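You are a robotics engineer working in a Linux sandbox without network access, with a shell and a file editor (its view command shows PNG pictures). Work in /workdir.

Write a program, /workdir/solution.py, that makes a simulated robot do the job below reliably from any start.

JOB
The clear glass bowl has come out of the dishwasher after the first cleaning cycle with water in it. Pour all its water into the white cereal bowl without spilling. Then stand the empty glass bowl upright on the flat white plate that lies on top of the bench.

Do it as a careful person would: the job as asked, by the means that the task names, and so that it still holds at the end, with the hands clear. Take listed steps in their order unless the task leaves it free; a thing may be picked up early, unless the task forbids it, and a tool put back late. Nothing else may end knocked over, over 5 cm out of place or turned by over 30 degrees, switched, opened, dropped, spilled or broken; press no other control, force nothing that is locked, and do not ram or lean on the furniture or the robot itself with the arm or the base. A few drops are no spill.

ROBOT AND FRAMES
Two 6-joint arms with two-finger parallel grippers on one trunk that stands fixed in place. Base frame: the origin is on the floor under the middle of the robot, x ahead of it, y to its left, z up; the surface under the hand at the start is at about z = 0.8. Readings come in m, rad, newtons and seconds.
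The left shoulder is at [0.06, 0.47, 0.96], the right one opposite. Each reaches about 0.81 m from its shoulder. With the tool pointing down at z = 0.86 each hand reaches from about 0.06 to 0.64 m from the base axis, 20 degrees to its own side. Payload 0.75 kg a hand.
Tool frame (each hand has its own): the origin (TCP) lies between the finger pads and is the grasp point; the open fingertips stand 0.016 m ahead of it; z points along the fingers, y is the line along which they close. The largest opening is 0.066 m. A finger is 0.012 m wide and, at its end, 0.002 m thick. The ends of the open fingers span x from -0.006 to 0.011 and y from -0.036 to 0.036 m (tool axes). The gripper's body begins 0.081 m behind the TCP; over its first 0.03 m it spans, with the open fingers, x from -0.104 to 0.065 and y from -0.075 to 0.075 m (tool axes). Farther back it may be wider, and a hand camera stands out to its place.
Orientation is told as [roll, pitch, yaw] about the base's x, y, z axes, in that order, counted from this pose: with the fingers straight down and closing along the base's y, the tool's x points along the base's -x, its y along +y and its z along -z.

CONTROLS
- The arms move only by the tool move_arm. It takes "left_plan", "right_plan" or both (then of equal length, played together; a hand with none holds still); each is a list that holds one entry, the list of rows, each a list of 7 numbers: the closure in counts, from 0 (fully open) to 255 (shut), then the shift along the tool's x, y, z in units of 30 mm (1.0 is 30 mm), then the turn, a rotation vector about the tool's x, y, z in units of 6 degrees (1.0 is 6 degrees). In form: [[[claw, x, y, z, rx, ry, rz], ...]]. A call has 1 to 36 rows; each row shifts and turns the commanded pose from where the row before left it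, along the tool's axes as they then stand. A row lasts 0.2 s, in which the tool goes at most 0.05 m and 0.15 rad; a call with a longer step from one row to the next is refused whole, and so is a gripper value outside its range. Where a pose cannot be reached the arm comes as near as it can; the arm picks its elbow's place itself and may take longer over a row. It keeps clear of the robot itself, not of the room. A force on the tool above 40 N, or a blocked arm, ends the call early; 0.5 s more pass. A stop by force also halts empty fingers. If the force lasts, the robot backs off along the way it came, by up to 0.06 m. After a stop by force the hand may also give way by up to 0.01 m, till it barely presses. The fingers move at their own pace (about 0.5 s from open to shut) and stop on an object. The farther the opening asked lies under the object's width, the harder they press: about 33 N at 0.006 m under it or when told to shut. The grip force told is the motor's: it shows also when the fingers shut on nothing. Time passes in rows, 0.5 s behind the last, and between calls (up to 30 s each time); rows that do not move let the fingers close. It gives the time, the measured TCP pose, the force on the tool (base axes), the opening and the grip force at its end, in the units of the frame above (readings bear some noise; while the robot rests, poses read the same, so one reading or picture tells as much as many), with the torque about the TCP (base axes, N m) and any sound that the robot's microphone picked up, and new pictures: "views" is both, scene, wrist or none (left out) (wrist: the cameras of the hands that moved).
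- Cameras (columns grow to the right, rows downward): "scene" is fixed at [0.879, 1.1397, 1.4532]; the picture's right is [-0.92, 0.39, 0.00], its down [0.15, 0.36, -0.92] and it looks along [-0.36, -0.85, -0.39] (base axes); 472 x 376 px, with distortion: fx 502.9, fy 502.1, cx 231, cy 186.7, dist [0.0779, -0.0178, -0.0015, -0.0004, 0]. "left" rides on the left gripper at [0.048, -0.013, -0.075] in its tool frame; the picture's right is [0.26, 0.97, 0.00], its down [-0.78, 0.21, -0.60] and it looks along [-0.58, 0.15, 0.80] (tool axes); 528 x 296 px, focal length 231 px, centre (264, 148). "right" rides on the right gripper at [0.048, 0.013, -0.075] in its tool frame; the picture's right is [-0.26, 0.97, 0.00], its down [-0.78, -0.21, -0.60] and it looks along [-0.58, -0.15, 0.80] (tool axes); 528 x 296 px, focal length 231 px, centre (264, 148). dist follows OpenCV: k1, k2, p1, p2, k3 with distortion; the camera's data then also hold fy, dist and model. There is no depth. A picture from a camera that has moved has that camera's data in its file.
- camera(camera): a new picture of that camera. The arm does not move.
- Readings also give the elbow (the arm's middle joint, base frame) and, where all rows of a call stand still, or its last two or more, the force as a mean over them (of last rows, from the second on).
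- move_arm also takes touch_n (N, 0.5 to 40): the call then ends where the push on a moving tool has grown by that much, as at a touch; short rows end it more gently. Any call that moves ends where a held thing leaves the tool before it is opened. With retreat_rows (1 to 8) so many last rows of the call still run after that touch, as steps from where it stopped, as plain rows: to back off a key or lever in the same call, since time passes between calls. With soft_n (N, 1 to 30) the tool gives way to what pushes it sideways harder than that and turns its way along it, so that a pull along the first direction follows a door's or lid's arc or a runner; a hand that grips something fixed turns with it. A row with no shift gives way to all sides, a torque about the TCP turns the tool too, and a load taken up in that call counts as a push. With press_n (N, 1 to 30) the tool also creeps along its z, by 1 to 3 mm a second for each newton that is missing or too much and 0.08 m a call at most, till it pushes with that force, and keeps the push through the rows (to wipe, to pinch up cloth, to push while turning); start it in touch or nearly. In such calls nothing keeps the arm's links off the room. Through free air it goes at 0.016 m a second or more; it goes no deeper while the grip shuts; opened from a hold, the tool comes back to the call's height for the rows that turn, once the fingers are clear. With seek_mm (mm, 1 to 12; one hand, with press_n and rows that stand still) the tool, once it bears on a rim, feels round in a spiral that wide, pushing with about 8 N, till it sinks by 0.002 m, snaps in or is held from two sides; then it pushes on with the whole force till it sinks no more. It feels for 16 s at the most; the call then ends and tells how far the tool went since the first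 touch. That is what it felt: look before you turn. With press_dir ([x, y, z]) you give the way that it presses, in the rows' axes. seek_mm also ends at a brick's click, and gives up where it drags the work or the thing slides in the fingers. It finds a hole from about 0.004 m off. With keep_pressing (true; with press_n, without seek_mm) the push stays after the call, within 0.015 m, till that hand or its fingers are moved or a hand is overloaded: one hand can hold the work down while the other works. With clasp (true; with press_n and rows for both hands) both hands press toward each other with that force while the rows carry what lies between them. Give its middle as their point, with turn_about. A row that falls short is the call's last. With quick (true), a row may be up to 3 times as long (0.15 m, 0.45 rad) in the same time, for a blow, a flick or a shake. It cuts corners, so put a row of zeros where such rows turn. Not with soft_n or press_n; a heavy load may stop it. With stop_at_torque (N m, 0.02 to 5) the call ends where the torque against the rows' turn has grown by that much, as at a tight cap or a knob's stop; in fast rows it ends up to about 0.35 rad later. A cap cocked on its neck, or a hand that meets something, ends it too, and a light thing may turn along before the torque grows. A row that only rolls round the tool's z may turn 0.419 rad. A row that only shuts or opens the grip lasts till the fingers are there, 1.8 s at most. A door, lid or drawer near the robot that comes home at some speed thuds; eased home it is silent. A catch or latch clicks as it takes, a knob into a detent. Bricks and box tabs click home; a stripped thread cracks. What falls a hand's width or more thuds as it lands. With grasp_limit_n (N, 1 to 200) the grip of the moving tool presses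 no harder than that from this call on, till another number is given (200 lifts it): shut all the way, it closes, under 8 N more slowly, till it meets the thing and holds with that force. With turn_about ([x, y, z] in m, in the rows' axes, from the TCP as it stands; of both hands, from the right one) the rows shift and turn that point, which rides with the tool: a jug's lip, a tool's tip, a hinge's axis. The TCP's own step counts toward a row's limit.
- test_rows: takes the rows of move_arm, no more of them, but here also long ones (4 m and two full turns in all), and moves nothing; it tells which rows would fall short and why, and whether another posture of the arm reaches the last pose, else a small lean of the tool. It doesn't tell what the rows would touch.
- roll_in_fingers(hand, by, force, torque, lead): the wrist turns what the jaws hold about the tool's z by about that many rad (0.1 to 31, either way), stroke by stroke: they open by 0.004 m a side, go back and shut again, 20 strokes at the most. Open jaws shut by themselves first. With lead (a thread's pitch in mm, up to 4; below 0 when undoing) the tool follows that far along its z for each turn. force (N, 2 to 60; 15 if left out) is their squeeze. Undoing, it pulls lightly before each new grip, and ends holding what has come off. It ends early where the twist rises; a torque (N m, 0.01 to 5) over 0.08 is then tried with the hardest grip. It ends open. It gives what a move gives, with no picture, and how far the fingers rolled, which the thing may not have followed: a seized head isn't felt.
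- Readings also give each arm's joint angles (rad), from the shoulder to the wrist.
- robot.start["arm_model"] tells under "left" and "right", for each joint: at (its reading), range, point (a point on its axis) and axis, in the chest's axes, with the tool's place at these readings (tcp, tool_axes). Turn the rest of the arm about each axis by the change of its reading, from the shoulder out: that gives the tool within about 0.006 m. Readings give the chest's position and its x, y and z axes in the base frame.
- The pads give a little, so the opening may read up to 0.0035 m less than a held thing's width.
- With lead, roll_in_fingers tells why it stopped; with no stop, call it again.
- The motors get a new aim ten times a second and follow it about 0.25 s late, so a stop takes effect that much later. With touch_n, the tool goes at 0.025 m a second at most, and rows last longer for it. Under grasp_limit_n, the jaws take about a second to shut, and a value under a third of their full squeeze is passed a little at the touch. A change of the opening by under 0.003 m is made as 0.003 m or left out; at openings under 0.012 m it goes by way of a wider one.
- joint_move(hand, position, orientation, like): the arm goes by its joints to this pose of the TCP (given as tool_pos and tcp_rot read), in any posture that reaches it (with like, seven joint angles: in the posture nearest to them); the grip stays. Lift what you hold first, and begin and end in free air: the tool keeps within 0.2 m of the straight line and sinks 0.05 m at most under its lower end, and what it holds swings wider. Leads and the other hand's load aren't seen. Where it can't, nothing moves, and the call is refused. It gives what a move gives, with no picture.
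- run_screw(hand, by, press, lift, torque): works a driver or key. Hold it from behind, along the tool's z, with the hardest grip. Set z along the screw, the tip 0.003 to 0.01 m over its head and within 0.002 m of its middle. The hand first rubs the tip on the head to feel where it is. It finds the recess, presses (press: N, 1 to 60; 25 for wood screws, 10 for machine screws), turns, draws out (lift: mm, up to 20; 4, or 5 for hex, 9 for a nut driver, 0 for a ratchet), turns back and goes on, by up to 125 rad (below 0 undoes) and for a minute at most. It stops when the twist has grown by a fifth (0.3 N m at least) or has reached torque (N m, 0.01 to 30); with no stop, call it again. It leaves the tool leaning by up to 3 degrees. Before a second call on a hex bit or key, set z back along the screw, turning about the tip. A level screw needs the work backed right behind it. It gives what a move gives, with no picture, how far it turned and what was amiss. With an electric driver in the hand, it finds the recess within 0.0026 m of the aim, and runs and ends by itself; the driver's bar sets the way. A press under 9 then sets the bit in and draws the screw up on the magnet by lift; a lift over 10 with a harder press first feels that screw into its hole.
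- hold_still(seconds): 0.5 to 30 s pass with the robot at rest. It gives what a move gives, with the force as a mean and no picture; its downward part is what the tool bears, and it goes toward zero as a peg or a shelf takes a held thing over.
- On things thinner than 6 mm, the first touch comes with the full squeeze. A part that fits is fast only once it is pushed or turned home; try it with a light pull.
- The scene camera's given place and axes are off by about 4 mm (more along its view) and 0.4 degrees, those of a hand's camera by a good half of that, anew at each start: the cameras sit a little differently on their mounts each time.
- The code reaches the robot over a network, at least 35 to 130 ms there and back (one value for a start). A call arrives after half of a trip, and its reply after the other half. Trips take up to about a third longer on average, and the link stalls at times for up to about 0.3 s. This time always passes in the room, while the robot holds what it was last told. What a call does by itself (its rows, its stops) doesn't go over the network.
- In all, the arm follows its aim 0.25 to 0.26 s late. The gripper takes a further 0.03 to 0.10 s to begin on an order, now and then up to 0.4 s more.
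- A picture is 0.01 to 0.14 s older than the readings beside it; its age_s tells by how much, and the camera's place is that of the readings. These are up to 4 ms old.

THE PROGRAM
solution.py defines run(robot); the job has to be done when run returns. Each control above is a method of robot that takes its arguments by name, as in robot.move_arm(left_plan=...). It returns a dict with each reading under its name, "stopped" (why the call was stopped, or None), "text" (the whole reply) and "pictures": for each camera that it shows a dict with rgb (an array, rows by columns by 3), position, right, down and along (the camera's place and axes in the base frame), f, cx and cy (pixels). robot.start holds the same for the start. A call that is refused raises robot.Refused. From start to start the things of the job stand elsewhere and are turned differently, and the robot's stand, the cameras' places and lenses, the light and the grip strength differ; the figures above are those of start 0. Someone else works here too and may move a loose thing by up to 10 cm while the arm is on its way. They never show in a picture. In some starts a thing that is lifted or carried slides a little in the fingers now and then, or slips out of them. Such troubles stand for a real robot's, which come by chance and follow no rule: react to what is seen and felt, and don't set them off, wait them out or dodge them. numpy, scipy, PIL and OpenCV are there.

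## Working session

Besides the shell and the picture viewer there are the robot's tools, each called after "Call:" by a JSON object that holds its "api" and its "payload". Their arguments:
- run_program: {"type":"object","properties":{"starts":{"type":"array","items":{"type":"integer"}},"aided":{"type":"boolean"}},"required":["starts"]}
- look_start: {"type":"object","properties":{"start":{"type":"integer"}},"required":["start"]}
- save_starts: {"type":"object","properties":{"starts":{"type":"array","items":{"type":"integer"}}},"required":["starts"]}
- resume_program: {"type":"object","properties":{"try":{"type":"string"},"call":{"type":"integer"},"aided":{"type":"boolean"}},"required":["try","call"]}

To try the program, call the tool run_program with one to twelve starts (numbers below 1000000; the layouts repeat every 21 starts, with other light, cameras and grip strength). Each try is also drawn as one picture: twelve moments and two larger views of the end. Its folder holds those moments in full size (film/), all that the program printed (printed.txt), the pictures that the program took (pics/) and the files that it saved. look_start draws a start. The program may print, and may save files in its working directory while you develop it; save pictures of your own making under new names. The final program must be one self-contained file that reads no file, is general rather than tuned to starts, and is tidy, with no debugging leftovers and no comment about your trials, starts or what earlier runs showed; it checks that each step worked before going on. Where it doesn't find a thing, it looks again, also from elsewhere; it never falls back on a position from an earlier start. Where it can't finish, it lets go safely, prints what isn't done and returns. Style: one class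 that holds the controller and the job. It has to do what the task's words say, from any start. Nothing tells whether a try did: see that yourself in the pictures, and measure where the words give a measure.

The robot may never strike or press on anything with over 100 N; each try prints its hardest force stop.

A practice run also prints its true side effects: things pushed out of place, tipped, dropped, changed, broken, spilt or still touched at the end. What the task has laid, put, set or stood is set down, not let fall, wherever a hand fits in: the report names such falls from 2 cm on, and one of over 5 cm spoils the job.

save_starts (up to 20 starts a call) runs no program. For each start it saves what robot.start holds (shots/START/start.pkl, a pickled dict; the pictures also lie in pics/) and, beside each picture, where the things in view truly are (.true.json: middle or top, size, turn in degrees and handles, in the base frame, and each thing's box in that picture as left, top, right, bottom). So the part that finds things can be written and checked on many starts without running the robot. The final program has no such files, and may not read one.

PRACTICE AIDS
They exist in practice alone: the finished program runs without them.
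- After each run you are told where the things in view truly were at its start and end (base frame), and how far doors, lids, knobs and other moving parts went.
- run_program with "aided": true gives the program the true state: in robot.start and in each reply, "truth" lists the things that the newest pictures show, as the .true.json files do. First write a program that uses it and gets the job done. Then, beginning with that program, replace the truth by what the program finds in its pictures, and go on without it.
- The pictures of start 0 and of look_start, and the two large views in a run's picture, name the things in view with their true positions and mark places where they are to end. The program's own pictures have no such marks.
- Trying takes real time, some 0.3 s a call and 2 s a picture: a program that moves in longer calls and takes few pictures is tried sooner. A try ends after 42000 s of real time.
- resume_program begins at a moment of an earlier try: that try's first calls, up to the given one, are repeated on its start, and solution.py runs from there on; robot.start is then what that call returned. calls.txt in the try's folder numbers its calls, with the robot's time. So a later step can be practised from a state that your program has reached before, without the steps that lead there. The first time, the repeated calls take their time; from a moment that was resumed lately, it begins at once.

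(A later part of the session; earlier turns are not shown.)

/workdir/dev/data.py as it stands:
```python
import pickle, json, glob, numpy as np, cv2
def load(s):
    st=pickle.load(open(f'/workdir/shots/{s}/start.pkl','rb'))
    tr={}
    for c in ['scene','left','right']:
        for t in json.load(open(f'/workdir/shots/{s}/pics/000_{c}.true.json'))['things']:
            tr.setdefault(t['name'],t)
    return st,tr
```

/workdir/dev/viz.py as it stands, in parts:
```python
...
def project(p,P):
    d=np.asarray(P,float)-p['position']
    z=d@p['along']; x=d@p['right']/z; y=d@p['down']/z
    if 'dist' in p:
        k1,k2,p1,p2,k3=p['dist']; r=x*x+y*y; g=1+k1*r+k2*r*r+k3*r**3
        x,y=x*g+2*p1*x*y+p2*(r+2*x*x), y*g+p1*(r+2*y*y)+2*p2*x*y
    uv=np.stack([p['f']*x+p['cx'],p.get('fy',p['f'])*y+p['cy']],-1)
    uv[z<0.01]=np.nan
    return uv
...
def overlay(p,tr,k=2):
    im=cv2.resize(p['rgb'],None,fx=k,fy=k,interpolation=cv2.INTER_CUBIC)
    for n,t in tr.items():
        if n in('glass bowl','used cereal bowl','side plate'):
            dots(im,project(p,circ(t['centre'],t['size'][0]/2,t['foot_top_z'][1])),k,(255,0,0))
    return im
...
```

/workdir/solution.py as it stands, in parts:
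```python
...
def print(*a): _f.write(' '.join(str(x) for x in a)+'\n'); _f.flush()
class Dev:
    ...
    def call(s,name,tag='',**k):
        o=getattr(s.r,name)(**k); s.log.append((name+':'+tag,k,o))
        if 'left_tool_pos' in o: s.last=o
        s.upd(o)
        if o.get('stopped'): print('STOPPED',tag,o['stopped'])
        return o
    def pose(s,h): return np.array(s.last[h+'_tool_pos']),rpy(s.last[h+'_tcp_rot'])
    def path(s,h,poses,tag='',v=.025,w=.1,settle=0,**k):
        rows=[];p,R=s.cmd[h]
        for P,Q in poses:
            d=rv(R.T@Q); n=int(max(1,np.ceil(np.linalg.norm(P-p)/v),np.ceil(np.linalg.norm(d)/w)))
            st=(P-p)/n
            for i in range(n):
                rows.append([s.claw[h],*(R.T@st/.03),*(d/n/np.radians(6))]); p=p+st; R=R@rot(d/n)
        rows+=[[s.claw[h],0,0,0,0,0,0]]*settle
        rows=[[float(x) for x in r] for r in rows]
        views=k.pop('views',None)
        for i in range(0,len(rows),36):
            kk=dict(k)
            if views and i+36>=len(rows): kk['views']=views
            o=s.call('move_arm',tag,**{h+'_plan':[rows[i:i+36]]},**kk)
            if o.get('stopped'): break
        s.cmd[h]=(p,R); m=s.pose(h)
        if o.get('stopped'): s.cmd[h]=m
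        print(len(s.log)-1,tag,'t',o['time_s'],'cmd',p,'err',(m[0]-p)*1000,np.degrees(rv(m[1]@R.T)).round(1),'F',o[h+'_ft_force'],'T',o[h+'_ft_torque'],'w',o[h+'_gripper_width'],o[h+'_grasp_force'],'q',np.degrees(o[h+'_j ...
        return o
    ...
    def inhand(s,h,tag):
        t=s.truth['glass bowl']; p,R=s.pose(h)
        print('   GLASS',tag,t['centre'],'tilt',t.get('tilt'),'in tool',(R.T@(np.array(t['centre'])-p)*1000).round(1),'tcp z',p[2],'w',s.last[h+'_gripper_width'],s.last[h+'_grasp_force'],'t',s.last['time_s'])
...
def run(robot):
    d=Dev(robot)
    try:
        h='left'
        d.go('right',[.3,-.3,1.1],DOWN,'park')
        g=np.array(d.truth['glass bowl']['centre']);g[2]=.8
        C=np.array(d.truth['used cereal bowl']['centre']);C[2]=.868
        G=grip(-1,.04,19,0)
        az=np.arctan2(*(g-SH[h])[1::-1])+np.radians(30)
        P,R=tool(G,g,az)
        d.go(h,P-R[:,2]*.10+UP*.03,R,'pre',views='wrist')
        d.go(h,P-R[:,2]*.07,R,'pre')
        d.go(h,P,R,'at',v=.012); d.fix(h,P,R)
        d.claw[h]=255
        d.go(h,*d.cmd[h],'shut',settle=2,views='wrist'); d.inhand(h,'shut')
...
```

```bash
cd /workdir; df -h . | tail -1; cat > dev/motion.py <<'E'
import cv2
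import numpy as np
from scipy.spatial.transform import Rotation

UP = np.array([0.0, 0.0, 1.0])
TOOL_DOWN = np.diag([-1.0, 1.0, -1.0])
SIDE = {"left": 1, "right": -1}
BENCH_Z = 0.8
STAND_X, STAND_Z = 0.18, 0.84
PROFILE = {
    "glass": [(0.040, 0.0), (0.060, 0.020), (0.070, 0.045), (0.080, 0.078)],
    "cereal": [(0.035, 0.0), (0.058, 0.022), (0.070, 0.045), (0.075, 0.067)],
    "plate": [(0.060, 0.0), (0.100, 0.019)],
}
PLATE_WELL = 0.009
LIP = np.array([0.078, 0.0, 0.079])
GRIP_DEPTH, GRIP_LEAN = 0.042, np.radians(20)
CLEARANCE, SAG = 0.02, 0.02
OPEN, AJAR, LOOSE, SHUT = 0, 60, 110, 255


def about(axis, angle):
    """Rotation matrices about a base axis (0, 1, 2) for one angle or an array of them."""
    return Rotation.from_rotvec(np.multiply.outer(angle, np.eye(3)[axis])).as_matrix()


def ease(count):
    """Fractions from 0 to 1 that start and end slowly."""
    return (1 - np.cos(np.linspace(0, np.pi, count + 1))) / 2


def bearing(vector):
    return np.arctan2(vector[1], vector[0])


class Job:
    def __init__(self, robot):
        self.robot = robot
        self.state = robot.start
        self.aim = {hand: self.pose(hand) for hand in SIDE}
        self.claw = {hand: OPEN for hand in SIDE}
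        self.shoulder = {hand: np.add(robot.start["arm_model"][hand]["point"][1], robot.start["chest position"])
                         for hand in SIDE}
        self.eye = {}
        for hand in SIDE:
            (tcp, axes), shot = self.pose(hand), robot.start["pictures"][hand]
            ray = shot["along"] - 0.19 * shot["down"]
            self.eye[hand] = axes.T @ (shot["position"] - tcp), axes.T @ ray / np.linalg.norm(ray)
        self.at = {}

    def pose(self, hand):
        return (np.array(self.state[hand + "_tool_pos"]),
                Rotation.from_euler("xyz", self.state[hand + "_tcp_rot"]).as_matrix() @ TOOL_DOWN)

    def joints(self, hand, tcp, axes):
        wrist = tcp - 0.2 * axes[..., 2] - self.shoulder[hand]
        waist = np.arctan2(wrist[..., 1], wrist[..., 0])
        reach = np.linalg.norm(wrist, axis=-1)
        bend = np.arccos(np.clip((reach ** 2 - 0.306 ** 2 - 0.09) / (0.6 * 0.306), -1, 1))
        upper = np.arccos(wrist[..., 2] / reach) - np.arctan2(0.3 * np.sin(bend), 0.306 + 0.3 * np.cos(bend))
        rest = np.swapaxes(about(2, waist) @ about(1, upper + bend), -1, -2) @ axes
        return np.stack([waist, upper, bend, np.arctan2(rest[..., 1, 2], rest[..., 0, 2]),
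                         np.arccos(np.clip(rest[..., 2, 2], -1, 1)),
                         np.arctan2(rest[..., 2, 1], -rest[..., 2, 0])], -1), reach

    def forward(self, hand, q):
        upper = about(2, q[:, 0]) @ about(1, q[:, 1])
        fore = upper @ about(1, q[:, 2])
        axes = fore @ about(2, q[:, 3]) @ about(1, q[:, 4]) @ about(2, q[:, 5])
        return self.shoulder[hand] + 0.306 * upper[..., 2] + 0.3 * fore[..., 2] + 0.2 * axes[..., 2], axes

    def margin(self, hand, tcp, axes):
        """How easily the arm takes these poses: millimetres of reach or degrees of a joint to spare."""
        q, reach = self.joints(hand, tcp, axes)
        q = np.degrees(q)
        return np.min([600 - 1000 * reach, 160 - q[..., 2], 170 - abs(q[..., 3]), q[..., 4] - 5,
                       122 - q[..., 4], 170 - abs(q[..., 5])], axis=0)

    def follow(self, hand, tcp, axes, step=0.045, turn=0.14, rest=0, views=None, **options):
        rows, (p, r) = [], self.aim[hand]
        for p_next, r_next in zip(np.reshape(tcp, (-1, 3)), np.reshape(axes, (-1, 3, 3))):
            spin = Rotation.from_matrix(r.T @ r_next).as_rotvec()
            count = int(max(1, np.ceil(np.linalg.norm(p_next - p) / step), np.ceil(np.linalg.norm(spin) / turn)))
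            shift = (p_next - p) / count
            for _ in range(count):
                rows.append([self.claw[hand], *(r.T @ shift / 0.03).tolist(), *(np.degrees(spin) / 6 / count).tolist()])
                p, r = p + shift, r @ Rotation.from_rotvec(spin / count).as_matrix()
        rows += [[self.claw[hand], 0, 0, 0, 0, 0, 0]] * rest
        for first in range(0, len(rows), 36):
            if views and first + 36 >= len(rows):
                options["views"] = views
            self.state = self.robot.move_arm(**{hand + "_plan": [rows[first:first + 36]]}, **options)
            if self.state["stopped"]:
                self.aim[hand] = self.pose(hand)
                return False
        self.aim[hand] = p, r
        return True

    def correct(self, hand, tcp, tolerance=0.003):
        for _ in range(3):
            error = tcp - self.pose(hand)[0]
            if np.linalg.norm(error) < tolerance:
                break
            self.follow(hand, self.aim[hand][0] + error, self.aim[hand][1])

    def travel(self, hand, tcp, axes, views=None):
        q0, q1 = self.joints(hand, *self.aim[hand])[0], self.joints(hand, tcp, axes)[0]
        t = ease(int(max(4, abs(q1 - q0).max() / 0.085, np.linalg.norm(tcp - self.aim[hand][0]) / 0.027)))[1:]
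        path, turns = self.forward(hand, q0 + np.outer(t, q1 - q0))
        path[:, 2] = np.maximum(path[:, 2], self.aim[hand][0][2] + t * (tcp[2] - self.aim[hand][0][2]))
        return self.follow(hand, path, turns, views=views)

    def park(self, hand, views=None):
        self.travel(hand, np.array([0.27, 0.30 * SIDE[hand], 1.12]), TOOL_DOWN, views)

    def view_pose(self, hand, target, axes, distance):
        place, ray = self.eye[hand]
        return target - axes @ (place + distance * ray), axes

    def hold(self, hand, slant=0.0):
        wall = about(1, -GRIP_LEAN) @ about(2, -SIDE[hand] * np.pi / 2) @ TOOL_DOWN
        tcp = np.array([-0.077, 0, 0.079]) + wall[:, 2] * GRIP_DEPTH - wall[:, 0] * 0.015 * slant
        return tcp, wall @ about(1, -slant)

    def tool(self, hold, foot, bowl_axes):
        return foot + bowl_axes @ hold[0], bowl_axes @ hold[1]

    def foot(self, spot, height=0.0):
        return np.array([spot[0], spot[1], BENCH_Z + height])

    def grip_yaws(self, hand, hold, spot, height, looking):
        """Turns of the bowl frame at which the hand can hold the bowl at a spot, with their merit."""
        yaws = bearing(spot - self.shoulder[hand][:2]) + SIDE[hand] * np.radians(np.arange(-45, 181, 7.5))
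        tcp, axes = self.tool(hold, self.foot(spot, height), about(2, yaws))
        poses = [tcp, tcp + 0.05 * UP, tcp - 0.1 * axes[..., 2]]
        if looking:
            poses.append(self.view_pose(hand, self.foot(spot, 0.079), axes, 0.21)[0])
        merit = np.min([self.margin(hand, p, axes) for p in poses], axis=0)
        finger = spot - 0.11 * np.stack([np.cos(yaws), np.sin(yaws)], -1)
        for name in ("cereal", "plate"):
            if np.linalg.norm(self.at[name] - spot) > 0.06:
                gap = np.linalg.norm(finger - self.at[name], axis=1) - PROFILE[name][-1][0] - 0.02
                merit = np.minimum(merit, 1000 * gap)
        return yaws, merit

    def skin(self):
        angles = np.linspace(0, 2 * np.pi, 16, endpoint=False)
        return np.concatenate([np.stack([r * np.cos(angles), r * np.sin(angles), np.full(16, z)], -1)
                               for r, z in PROFILE["glass"]])

    def lowest_clear(self, spots, bowl_axes):
        """Lowest heights of the bowl's foot at which it keeps clear of what is under it."""
        points = self.skin() @ np.swapaxes(bowl_axes, -1, -2)
        xy = points[..., :2] + spots[:, None]
        ground = np.where(xy[..., 0] < STAND_X, STAND_Z, BENCH_Z + 0.005)
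        for name in ("cereal", "plate"):
            radius, height = PROFILE[name][-1]
            over = np.linalg.norm(xy - self.at[name], axis=-1) < radius + 0.015
            ground = np.maximum(ground, np.where(over, BENCH_Z + height, 0))
        return (ground + CLEARANCE - points[..., 2]).max(1)

    def glide(self, spots, bowl_axes, rise=0.014):
        need = self.lowest_clear(spots, bowl_axes)
        index = np.arange(len(need))
        height = (need - rise * abs(index[:, None] - index)).max(1)
        return np.column_stack([spots, height])

    def pour_path(self, yaw0, yaw1, skew, tilts):
        yaws = yaw0 + (yaw1 - yaw0) * tilts / 100
        bowl_axes = about(2, yaws) @ about(1, np.radians(tilts))
        ahead = np.interp(tilts, [0, 20, 40, 60, 100], [-0.10, -0.05, -0.018, -0.008, 0.0])
        lips = self.at["cereal"] + ahead[:, None] * np.stack([np.cos(yaws), np.sin(yaws)], -1)
        return lips - (bowl_axes @ LIP)[:, :2], bowl_axes @ about(2, skew)

    def plan_pour(self, hand, hold):
        tilts = np.arange(0, 101, 12.5)
        base, best = bearing(self.at["cereal"] - self.shoulder[hand][:2]), (-np.inf, None, None)
        for skew in (0, 15, 30):
            for first in range(30, 131, 10):
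                for change in range(0, 61, 15):
                    plan = (base + SIDE[hand] * np.radians(first), base + SIDE[hand] * np.radians(first + change),
                            -SIDE[hand] * np.radians(skew))
                    spots, bowl_axes = self.pour_path(*plan, tilts)
                    feet = np.column_stack([spots, self.lowest_clear(spots, bowl_axes) + SAG])
                    margin = self.margin(hand, *self.tool(hold, feet, bowl_axes)).min()
                    merit = (min(margin, 25) - 0.1 * change - 0.5 * skew
                             - 60 * np.linalg.norm(spots[0] - self.at["glass"]))
                    if merit > best[0]:
                        best = merit, margin, plan
        return best[1:]

    def round_cereal(self, start, end, t):
        a, b = start - self.at["cereal"], end - self.at["cereal"]
        angle = bearing(a) + t * ((bearing(b) - bearing(a) + np.pi) % (2 * np.pi) - np.pi)
        radius = np.linalg.norm(a) + t * (np.linalg.norm(b) - np.linalg.norm(a))
        return self.at["cereal"] + radius[:, None] * np.stack([np.cos(angle), np.sin(angle)], -1)

    def carry(self, hand, hold, start, yaw0, end, yaw1, views="wrist"):
        t = ease(int(max(5, np.linalg.norm(end - start) / 0.018, abs(yaw1 - yaw0) / 0.085)))
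        bowl_axes = about(2, yaw0 + t * (yaw1 - yaw0))
        feet = self.glide(self.round_cereal(start, end, t), bowl_axes)
        return self.follow(hand, *self.tool(hold, feet[1:] + SAG * UP, bowl_axes[1:]), views=views)

    def find_spot(self, giver, taker, hold):
        best = -np.inf, None
        front = min(spot[0] for spot in self.at.values()) - 0.02
        for x in np.arange(front, 0.61, 0.02):
            for y in np.arange(-0.24, 0.25, 0.02):
                spot = np.array([x, y])
                gaps = [np.linalg.norm(spot - self.at[n]) - PROFILE[n][-1][0] - 0.08 for n in ("cereal", "plate")]
                if min(gaps) < 0.025:
                    continue
                margin = min(self.grip_yaws(giver, hold, spot, 0, False)[1].max(),
                             self.grip_yaws(taker, self.hold(taker), spot, 0, True)[1].max())
                merit = min(margin, 30) + 300 * min(*gaps, 0.06) - 30 * sum(gaps) + 100 * min(x - front, 0.04)
                if merit > best[0]:
                    best = merit, spot
        return best[1]

    def pick_yaw(self, hand, hold, spot, height, looking, wanted):
        yaws, merit = self.grip_yaws(hand, hold, spot, height, looking)
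        best = np.argmax(np.minimum(merit, 25) - 6 * abs(yaws - wanted))
        return yaws[best], merit[best]
E
cat > dev/recorder.py <<'E'


import pickle as _pickle, builtins as _builtins, time as _time, traceback as _traceback
np.set_printoptions(precision=3, suppress=True, linewidth=160)
class _Recorder:
    def __init__(self, robot):
        self._robot = robot; self.start = robot.start; self.Refused = robot.Refused
        self.log = [('start', {}, robot.start)]; self.tag = ''; self.truth = {}
        self.out = open('out.txt', 'w'); self._update(robot.start)
    def _update(self, o):
        for t in o.get('truth') or []: self.truth[t['name']] = t
    def say(self, *a): self.out.write(' '.join(str(x) for x in a) + '\n'); self.out.flush()
    def __getattr__(self, name):
        def call(**k):
            import sys
            f = sys._getframe(1); names = []
            while f and len(names) < 4: names.append(f.f_code.co_name); f = f.f_back
            o = getattr(self._robot, name)(**k); self._update(o)
            self.log.append((name + ':' + (self.tag or '<'.join(names)), k, o))
            extra = [l for l in o.get('text', '').split('\n') if not l.startswith(('left_', 'right_', 'chest', 'time_s', 'left joints', 'right joints', 'taken'))]
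            if extra: self.say('  NOTE', len(self.log) - 1, self.log[-1][0], extra)
            return o
        return call
    def dump(self): _pickle.dump(self.log, open('log.pkl', 'wb'))
E
cat > dev/aided.py <<'E'
def run(robot):
    R=_Recorder(robot); j=Job(R); say=R.say
    NAMES={'glass':'glass bowl','cereal':'used cereal bowl','plate':'side plate'}
    rng=np.random.default_rng(int(abs(robot.start['pictures']['scene']['position'][0])*1e4))
    def see(*names):
        for n in names:
            new=np.array(R.truth[NAMES[n]]['centre'][:2])
            if n in j.at and n!='glass' and np.linalg.norm(new-j.at[n])>.005: say('MOVED',n,j.at[n],new,R.tag,j.state['time_s'])
            j.at[n]=new
    def inhand(h):
        t=R.truth['glass bowl']; p,A=j.pose(h)
        say('GLASS',R.tag,h,'t',j.state['time_s'],t['centre'],'tilt',t.get('tilt'),'tool',(A.T@(np.array(t['centre'])-p)*1000).round(),'w',j.state[h+'_gripper_width'],j.state[h+'_grasp_force'],'err',((p-j.aim[h][0])*1000).round())
        return (A.T@(np.array(t['centre'])-p))[2]
    def look(h,name,dist):
        T=j.foot(j.at[name],PROFILE[name][-1][1])+np.append(rng.normal(0,.008,2),0)
        e=bearing(T-j.shoulder[h]); best=None
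        for pitch in (0,10,20,30):
            p,A=j.view_pose(h,T,about(2,e)@about(1,-np.radians(pitch))@TOOL_DOWN,dist)
            if j.margin(h,p,A)>15: break
        R.tag='look_'+name; j.travel(h,p,A,'wrist')
    def grasp(h,wanted):
        hold=j.hold(h)
        for it in range(3):
            see('glass'); g=j.at['glass']
            yaw,m=j.pick_yaw(h,hold,g,0,True,wanted); say('grasp',h,np.degrees(yaw).round(),m.round())
            P,A=j.tool(hold,j.foot(g),about(2,yaw)); j.claw[h]=OPEN
            R.tag='near'; j.travel(h,*j.view_pose(h,j.foot(g,.079)+np.append(rng.normal(0,.008,2),0),A,.21),'wrist')
            R.tag='pre'; j.follow(h,P-.09*A[:,2]+np.append(rng.normal(0,.004,2),0),A,step=.025,views='wrist')
            see('glass')
            if np.linalg.norm(j.at['glass']-g)<.005: break
            say('MOVED glass',g,j.at['glass'],j.state['time_s'])
        j.claw[h]=AJAR; R.tag='down'
        j.follow(h,P-.07*A[:,2],A); j.follow(h,P,A,step=.012); j.correct(h,P)
        j.claw[h]=SHUT; R.tag='shut'; j.follow(h,*j.aim[h],rest=1,views='wrist'); inhand(h)
        R.tag='lift'; j.follow(h,j.aim[h][0]+.045*UP,A,step=.012,views='wrist'); inhand(h)
        return hold,yaw
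    def put(h,hold,yaw,spot,height):
        yaw1,m=j.pick_yaw(h,hold,spot,height,False,yaw if not height else -np.pi/4*1.0); say('put',h,spot,np.degrees(yaw1).round(),m.round())
        R.tag='carry2'; j.carry(h,hold,j.at['glass'],yaw,spot,yaw1,'both'); inhand(h); see('plate','cereal')
        P,A=j.tool(hold,j.foot(spot,height),about(2,yaw1))
        R.tag='lower'; j.follow(h,P-.01*UP,A,step=.007); inhand(h); say('   F',j.state[h+'_ft_force'])
        j.claw[h]=LOOSE; R.tag='open'; j.follow(h,j.aim[h][0]+.006*UP,A,rest=2); say('   w',j.state[h+'_gripper_width'])
        R.tag='away'; j.follow(h,P-.1*A[:,2]+.01*UP,A,step=.015); inhand(h)
        j.claw[h]=OPEN; R.tag='after'; j.travel(h,*j.view_pose(h,j.foot(spot,.079+height),A,.24),'both'); see('glass')
    def slid(h,z):
        if z>.045: say('ABORT slid'); raise StopIteration
    try:
        see(*NAMES)
        for y in (.1,.3):
            for h in ('left','right'):
                R.tag='scan'; yy=y if h=='left' else .4-y
                T=np.array([.44,yy*SIDE[h],.8]); A=about(2,-.3*SIDE[h])@TOOL_DOWN
                if h=='right' and y==.1 or h=='left' and y==.3: pass
            order=[('right',.3),('left',.1)] if y==.1 else [('left',.3),('right',.1)]
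            for h,yy in order:
                j.travel(h,*j.view_pose(h,np.array([.44,yy*SIDE[h],.8]),about(2,-.3*SIDE[h])@TOOL_DOWN,.45),'wrist')
        see(*NAMES)
        R.tag='park'; j.park('right')
        look('left','cereal',.27); see(*NAMES)
        if j.grip_yaws('left',j.hold('left'),j.at['glass'],0,True)[1].max()<5:
            R.tag='park'; j.park('left')
            hold,yaw=grasp('right',0); put('right',hold,yaw,j.find_spot('right','left',hold),0)
            R.tag='park'; j.park('right')
        h='left'; m,plan=j.plan_pour(h,j.hold(h)); say('pour',m.round(),np.degrees(plan).round())
        hold,yaw=grasp(h,plan[0]+plan[2]); slid(h,inhand(h))
        tilts=np.concatenate([45*ease(10),45+np.arange(1,15)*55/14])
        spots,B=j.pour_path(*plan,tilts); feet=j.glide(spots,B)+SAG*UP
        R.tag='stage'; j.carry(h,hold,j.at['glass'],yaw,spots[0],plan[0]+plan[2],'both'); slid(h,inhand(h)); see('cereal')
        R.tag='tilt'; j.follow(h,*j.tool(hold,feet[1:11],B[1:11]),views='both'); inhand(h); see('cereal')
        R.tag='pour'; j.follow(h,*j.tool(hold,feet[11:],B[11:]),rest=3,views='both'); inhand(h)
        tilts=100-100*ease(18); spots,B=j.pour_path(*plan,tilts); feet=j.glide(spots,B)+SAG*UP
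        R.tag='back'; j.follow(h,*j.tool(hold,feet,B),views='wrist'); slid(h,inhand(h))
        spot=j.find_spot('left','right',hold); j.at['glass']=spots[-1]
        put(h,hold,plan[0]+plan[2],spot,0)
        R.tag='park'; j.park('left')
        h='right'; see('plate'); look(h,'plate',.32); see('plate')
        hold,yaw=grasp(h,0); slid(h,inhand(h)); see('plate')
        put(h,hold,yaw,j.at['plate'],PLATE_WELL)
        R.tag='park'; j.park(h,'scene')
        say('END',R.truth['glass bowl'],R.truth['side plate']['centre'])
    except StopIteration: pass
    finally: R.dump()
E
cat dev/motion.py dev/recorder.py dev/aided.py > solution.py
cd dev; cat > t1.py <<'E'
from motion import *
from data import load
import time,types
np.set_printoptions(precision=3,suppress=True)
for s in range(21):
    st,tr=load(s); j=Job(types.SimpleNamespace(start=st))
    j.at={k:np.array(tr[n]['centre'][:2]) for k,n in {'glass':'glass bowl','cereal':'used cereal bowl','plate':'side plate'}.items()}
    t=time.time(); H=j.hold('left'); m,plan=j.plan_pour('left',H)
    y,mg=j.pick_yaw('left',H,j.at['glass'],0,True,plan[0]+plan[2])
    spot=j.find_spot('left','right',H)
    y2,m2=j.pick_yaw('left',H,spot,0,False,plan[0]); y3,m3=j.pick_yaw('right',j.hold('right'),spot,0,True,0); y4,m4=j.pick_yaw('right',j.hold('right'),j.at['plate'],.009,False,-.78)
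    print(s,'pour',int(m),np.degrees(plan).round(),j.pour_path(*plan,np.array([0.]))[0][0],'g',int(np.degrees(y)),int(mg),spot,*[(int(np.degrees(a)),int(b)) for a,b in [(y2,m2),(y3,m3),(y4,m4)]],round(time.time()-t,1))
print(j.hold('left'))
E
python3 t1.py
```

```text
/dev/vda        252G  1.6G   80G   2% /
0 pour 27 [69. 84. -0.] [0.435 0.138] g 45 27 [ 0.506 -0.   ] (-1, 24) (8, 28) (-47, 42) 0.1
1 pour 28 [41. 56. -0.] [0.218 0.023] g -7 25 [ 0.371 -0.08 ] (-8, 26) (-1, 43) (-45, 44) 0.1
2 pour 29 [95. 95. -0.] [0.351 0.165] g 55 26 [0.375 0.1  ] (47, 29) (23, 25) (-40, 37) 0.1
3 pour 27 [80. 95. -0.] [0.412 0.153] g 32 26 [0.444 0.06 ] (28, 33) (24, 27) (-47, 33) 0.1
4 pour 34 [34. 64. -0.] [0.252 0.021] g -14 33 [ 0.385 -0.1  ] (-22, 30) (3, 38) (-47, 41) 0.1
5 pour 27 [81. 81. -0.] [0.344 0.118] g -5 30 [0.393 0.06 ] (31, 34) (5, 31) (-45, 48) 0.1
6 pour 34 [46. 76. -0.] [0.34  0.071] g 7 28 [ 0.47 -0.02] (-5, 33) (2, 48) (-41, 50) 0.1
7 pour 23 [75. 75. -0.] [0.399 0.122] g 7 29 [0.464 0.04 ] (20, 28) (14, 26) (-42, 43) 0.1
8 pour 29 [78. 93. -0.] [0.394 0.144] g 27 26 [ 0.452 -0.02 ] (1, 30) (-3, 45) (-41, 48) 0.1
9 pour 28 [59. 74. -0.] [0.369 0.082] g 17 39 [ 0.425 -0.02 ] (6, 29) (-1, 48) (-44, 49) 0.1
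10 pour 28 [44. 59. -0.] [0.242 0.025] g -11 32 [ 0.413 -0.08 ] (-19, 32) (2, 42) (-46, 47) 0.1
11 pour 25 [47. 77. -0.] [0.368 0.061] g -19 -13 [ 0.509 -0.02 ] (-17, 32) (0, 32) (-41, 46) 0.1
12 pour 24 [46. 61. -0.] [0.278 0.015] g 5 26 [ 0.362 -0.08 ] (-8, 30) (0, 43) (-43, 50) 0.1
13 pour 28 [67. 82. -0.] [0.397 0.134] g 24 33 [0.449 0.02 ] (10, 43) (0, 32) (-42, 46) 0.1
14 pour 30 [ 87. 102.  -0.] [0.435 0.206] g 31 39 [0.423 0.06 ] (34, 26) (10, 28) (-33, 39) 0.1
15 pour 27 [87. 87. -0.] [0.358 0.159] g 49 29 [0.388 0.08 ] (40, 31) (14, 29) (-43, 48) 0.2
16 pour 33 [51. 81. -0.] [0.371 0.1  ] g 14 37 [0.479 0.02 ] (12, 25) (4, 24) (-43, 40) 0.1
17 pour 22 [69. 69. -0.] [0.283 0.054] g 14 34 [ 0.387 -0.02 ] (11, 29) (1, 50) (-43, 46) 0.2
18 pour 28 [50. 65. -0.] [0.277 0.057] g 5 31 [ 0.411 -0.04 ] (-2, 38) (-1, 49) (-42, 42) 0.1
19 pour 28 [55. 70. -0.] [0.323 0.068] g 13 35 [ 0.403 -0.   ] (13, 35) (1, 47) (-44, 43) 0.2
20 pour 31 [21. 51. -0.] [ 0.15  -0.019] g -37 -54 [ 0.516 -0.04 ] (-48, 31) (-1, 26) (-47, 42) 0.2
(array([-0.063,  0.   ,  0.04 ]), array([[-0.   ,  0.94 ,  0.342],
       [ 1.   ,  0.   ,  0.   ],
       [-0.   ,  0.342, -0.94 ]]))
```

```bash
cd /workdir && ls && ls dev runs && cat dev/motion.py
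```

```text
dev
pics
runs
shots
solution.py
start0
dev:
aided.py
base.py
data.py
g0.png
kin.py
m0.png
m1.png
motion.py
o.png
o2.png
out.txt
recorder.py
slips.py
t1.py
viz.py
w0.png

runs:
003_start0
004_start0
004_start15
004_start2
004_start3
005_start13
005_start17
005_start19
005_start24
005_start3
005_start45
005_start8
005_start9
006_start45
import cv2
import numpy as np
from scipy.spatial.transform import Rotation

UP = np.array([0.0, 0.0, 1.0])
TOOL_DOWN = np.diag([-1.0, 1.0, -1.0])
SIDE = {"left": 1, "right": -1}
BENCH_Z = 0.8
STAND_X, STAND_Z = 0.18, 0.84
PROFILE = {
    "glass": [(0.040, 0.0), (0.060, 0.020), (0.070, 0.045), (0.080, 0.078)],
    "cereal": [(0.035, 0.0), (0.058, 0.022), (0.070, 0.045), (0.075, 0.067)],
    "plate": [(0.060, 0.0), (0.100, 0.019)],
}
PLATE_WELL = 0.009
LIP = np.array([0.078, 0.0, 0.079])
GRIP_DEPTH, GRIP_LEAN = 0.042, np.radians(20)
CLEARANCE, SAG = 0.02, 0.02
OPEN, AJAR, LOOSE, SHUT = 0, 60, 110, 255


def about(axis, angle):
    """Rotation matrices about a base axis (0, 1, 2) for one angle or an array of them."""
    return Rotation.from_rotvec(np.multiply.outer(angle, np.eye(3)[axis])).as_matrix()


def ease(count):
    """Fractions from 0 to 1 that start and end slowly."""
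    return (1 - np.cos(np.linspace(0, np.pi, count + 1))) / 2


def bearing(vector):
    return np.arctan2(vector[1], vector[0])


class Job:
    def __init__(self, robot):
        self.robot = robot
        self.state = robot.start
        self.aim = {hand: self.pose(hand) for hand in SIDE}
        self.claw = {hand: OPEN for hand in SIDE}
        self.shoulder = {hand: np.add(robot.start["arm_model"][hand]["point"][1], robot.start["chest position"])
                         for hand in SIDE}
        self.eye = {}
        for hand in SIDE:
            (tcp, axes), shot = self.pose(hand), robot.start["pictures"][hand]
            ray = shot["along"] - 0.19 * shot["down"]
            self.eye[hand] = axes.T @ (shot["position"] - tcp), axes.T @ ray / np.linalg.norm(ray)
        self.at = {}

    def pose(self, hand):
        return (np.array(self.state[hand + "_tool_pos"]),
                Rotation.from_euler("xyz", self.state[hand + "_tcp_rot"]).as_matrix() @ TOOL_DOWN)

    def joints(self, hand, tcp, axes):
        wrist = tcp - 0.2 * axes[..., 2] - self.shoulder[hand]
        waist = np.arctan2(wrist[..., 1], wrist[..., 0])
        reach = np.linalg.norm(wrist, axis=-1)
        bend = np.arccos(np.clip((reach ** 2 - 0.306 ** 2 - 0.09) / (0.6 * 0.306), -1, 1))
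        upper = np.arccos(wrist[..., 2] / reach) - np.arctan2(0.3 * np.sin(bend), 0.306 + 0.3 * np.cos(bend))
        rest = np.swapaxes(about(2, waist) @ about(1, upper + bend), -1, -2) @ axes
        return np.stack([waist, upper, bend, np.arctan2(rest[..., 1, 2], rest[..., 0, 2]),
                         np.arccos(np.clip(rest[..., 2, 2], -1, 1)),
                         np.arctan2(rest[..., 2, 1], -rest[..., 2, 0])], -1), reach

    def forward(self, hand, q):
        upper = about(2, q[:, 0]) @ about(1, q[:, 1])
        fore = upper @ about(1, q[:, 2])
        axes = fore @ about(2, q[:, 3]) @ about(1, q[:, 4]) @ about(2, q[:, 5])
        return self.shoulder[hand] + 0.306 * upper[..., 2] + 0.3 * fore[..., 2] + 0.2 * axes[..., 2], axes

    def margin(self, hand, tcp, axes):
        """How easily the arm takes these poses: millimetres of reach or degrees of a joint to spare."""
        q, reach = self.joints(hand, tcp, axes)
        q = np.degrees(q)
        return np.min([600 - 1000 * reach, 160 - q[..., 2], 170 - abs(q[..., 3]), q[..., 4] - 5,
                       122 - q[..., 4], 170 - abs(q[..., 5])], axis=0)

    def follow(self, hand, tcp, axes, step=0.045, turn=0.14, rest=0, views=None, **options):
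        rows, (p, r) = [], self.aim[hand]
        for p_next, r_next in zip(np.reshape(tcp, (-1, 3)), np.reshape(axes, (-1, 3, 3))):
            spin = Rotation.from_matrix(r.T @ r_next).as_rotvec()
            count = int(max(1, np.ceil(np.linalg.norm(p_next - p) / step), np.ceil(np.linalg.norm(spin) / turn)))
            shift = (p_next - p) / count
            for _ in range(count):
                rows.append([self.claw[hand], *(r.T @ shift / 0.03).tolist(), *(np.degrees(spin) / 6 / count).tolist()])
                p, r = p + shift, r @ Rotation.from_rotvec(spin / count).as_matrix()
        rows += [[self.claw[hand], 0, 0, 0, 0, 0, 0]] * rest
        for first in range(0, len(rows), 36):
            if views and first + 36 >= len(rows):
                options["views"] = views
            self.state = self.robot.move_arm(**{hand + "_plan": [rows[first:first + 36]]}, **options)
            if self.state["stopped"]:
                self.aim[hand] = self.pose(hand)
                return False
        self.aim[hand] = p, r
        return True

    def correct(self, hand, tcp, tolerance=0.003):
        for _ in range(3):
            error = tcp - self.pose(hand)[0]
            if np.linalg.norm(error) < tolerance:
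                break
            self.follow(hand, self.aim[hand][0] + error, self.aim[hand][1])

    def travel(self, hand, tcp, axes, views=None):
        q0, q1 = self.joints(hand, *self.aim[hand])[0], self.joints(hand, tcp, axes)[0]
        t = ease(int(max(4, abs(q1 - q0).max() / 0.085, np.linalg.norm(tcp - self.aim[hand][0]) / 0.027)))[1:]
        path, turns = self.forward(hand, q0 + np.outer(t, q1 - q0))
        path[:, 2] = np.maximum(path[:, 2], self.aim[hand][0][2] + t * (tcp[2] - self.aim[hand][0][2]))
        return self.follow(hand, path, turns, views=views)

    def park(self, hand, views=None):
        self.travel(hand, np.array([0.27, 0.30 * SIDE[hand], 1.12]), TOOL_DOWN, views)

    def view_pose(self, hand, target, axes, distance):
        place, ray = self.eye[hand]
        return target - axes @ (place + distance * ray), axes

    def hold(self, hand, slant=0.0):
        wall = about(1, -GRIP_LEAN) @ about(2, -SIDE[hand] * np.pi / 2) @ TOOL_DOWN
        tcp = np.array([-0.077, 0, 0.079]) + wall[:, 2] * GRIP_DEPTH - wall[:, 0] * 0.015 * slant
        return tcp, wall @ about(1, -slant)

    def tool(self, hold, foot, bowl_axes):
        return foot + bowl_axes @ hold[0], bowl_axes @ hold[1]

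    def foot(self, spot, height=0.0):
        return np.array([spot[0], spot[1], BENCH_Z + height])

    def grip_yaws(self, hand, hold, spot, height, looking):
        """Turns of the bowl frame at which the hand can hold the bowl at a spot, with their merit."""
        yaws = bearing(spot - self.shoulder[hand][:2]) + SIDE[hand] * np.radians(np.arange(-45, 181, 7.5))
        tcp, axes = self.tool(hold, self.foot(spot, height), about(2, yaws))
        poses = [tcp, tcp + 0.05 * UP, tcp - 0.1 * axes[..., 2]]
        if looking:
            poses.append(self.view_pose(hand, self.foot(spot, 0.079), axes, 0.21)[0])
        merit = np.min([self.margin(hand, p, axes) for p in poses], axis=0)
        finger = spot - 0.11 * np.stack([np.cos(yaws), np.sin(yaws)], -1)
        for name in ("cereal", "plate"):
            if np.linalg.norm(self.at[name] - spot) > 0.06:
                gap = np.linalg.norm(finger - self.at[name], axis=1) - PROFILE[name][-1][0] - 0.02
                merit = np.minimum(merit, 1000 * gap)
        return yaws, merit

    def skin(self):
        angles = np.linspace(0, 2 * np.pi, 16, endpoint=False)
        return np.concatenate([np.stack([r * np.cos(angles), r * np.sin(angles), np.full(16, z)], -1)
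                               for r, z in PROFILE["glass"]])

    def lowest_clear(self, spots, bowl_axes):
        """Lowest heights of the bowl's foot at which it keeps clear of what is under it."""
        points = self.skin() @ np.swapaxes(bowl_axes, -1, -2)
        xy = points[..., :2] + spots[:, None]
        ground = np.where(xy[..., 0] < STAND_X, STAND_Z, BENCH_Z + 0.005)
        for name in ("cereal", "plate"):
            radius, height = PROFILE[name][-1]
            over = np.linalg.norm(xy - self.at[name], axis=-1) < radius + 0.015
            ground = np.maximum(ground, np.where(over, BENCH_Z + height, 0))
        return (ground + CLEARANCE - points[..., 2]).max(1)

    def glide(self, spots, bowl_axes, rise=0.014):
        need = self.lowest_clear(spots, bowl_axes)
        index = np.arange(len(need))
        height = (need - rise * abs(index[:, None] - index)).max(1)
        return np.column_stack([spots, height])

    def pour_path(self, yaw0, yaw1, skew, tilts):
        yaws = yaw0 + (yaw1 - yaw0) * tilts / 100
        bowl_axes = about(2, yaws) @ about(1, np.radians(tilts))
        ahead = np.interp(tilts, [0, 20, 40, 60, 100], [-0.10, -0.05, -0.018, -0.008, 0.0])
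        lips = self.at["cereal"] + ahead[:, None] * np.stack([np.cos(yaws), np.sin(yaws)], -1)
        return lips - (bowl_axes @ LIP)[:, :2], bowl_axes @ about(2, skew)

    def plan_pour(self, hand, hold):
        tilts = np.arange(0, 101, 12.5)
        base, best = bearing(self.at["cereal"] - self.shoulder[hand][:2]), (-np.inf, None, None)
        for skew in (0, 15, 30):
            for first in range(30, 131, 10):
                for change in range(0, 61, 15):
                    plan = (base + SIDE[hand] * np.radians(first), base + SIDE[hand] * np.radians(first + change),
                            -SIDE[hand] * np.radians(skew))
                    spots, bowl_axes = self.pour_path(*plan, tilts)
                    feet = np.column_stack([spots, self.lowest_clear(spots, bowl_axes) + SAG])
                    margin = self.margin(hand, *self.tool(hold, feet, bowl_axes)).min()
                    merit = (min(margin, 25) - 0.1 * change - 0.5 * skew
                             - 60 * np.linalg.norm(spots[0] - self.at["glass"]))
                    if merit > best[0]:
                        best = merit, margin, plan
        return best[1:]

    def round_cereal(self, start, end, t):
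        a, b = start - self.at["cereal"], end - self.at["cereal"]
        angle = bearing(a) + t * ((bearing(b) - bearing(a) + np.pi) % (2 * np.pi) - np.pi)
        radius = np.linalg.norm(a) + t * (np.linalg.norm(b) - np.linalg.norm(a))
        return self.at["cereal"] + radius[:, None] * np.stack([np.cos(angle), np.sin(angle)], -1)

    def carry(self, hand, hold, start, yaw0, end, yaw1, views="wrist"):
        t = ease(int(max(5, np.linalg.norm(end - start) / 0.018, abs(yaw1 - yaw0) / 0.085)))
        bowl_axes = about(2, yaw0 + t * (yaw1 - yaw0))
        feet = self.glide(self.round_cereal(start, end, t), bowl_axes)
        return self.follow(hand, *self.tool(hold, feet[1:] + SAG * UP, bowl_axes[1:]), views=views)

    def find_spot(self, giver, taker, hold):
        best = -np.inf, None
        front = min(spot[0] for spot in self.at.values()) - 0.02
        for x in np.arange(front, 0.61, 0.02):
            for y in np.arange(-0.24, 0.25, 0.02):
                spot = np.array([x, y])
                gaps = [np.linalg.norm(spot - self.at[n]) - PROFILE[n][-1][0] - 0.08 for n in ("cereal", "plate")]
                if min(gaps) < 0.025:
                    continue
                margin = min(self.grip_yaws(giver, hold, spot, 0, False)[1].max(),
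                             self.grip_yaws(taker, self.hold(taker), spot, 0, True)[1].max())
                merit = min(margin, 30) + 300 * min(*gaps, 0.06) - 30 * sum(gaps) + 100 * min(x - front, 0.04)
                if merit > best[0]:
                    best = merit, spot
        return best[1]

    def pick_yaw(self, hand, hold, spot, height, looking, wanted):
        yaws, merit = self.grip_yaws(hand, hold, spot, height, looking)
        best = np.argmax(np.minimum(merit, 25) - 6 * abs(yaws - wanted))
        return yaws[best], merit[best]
```

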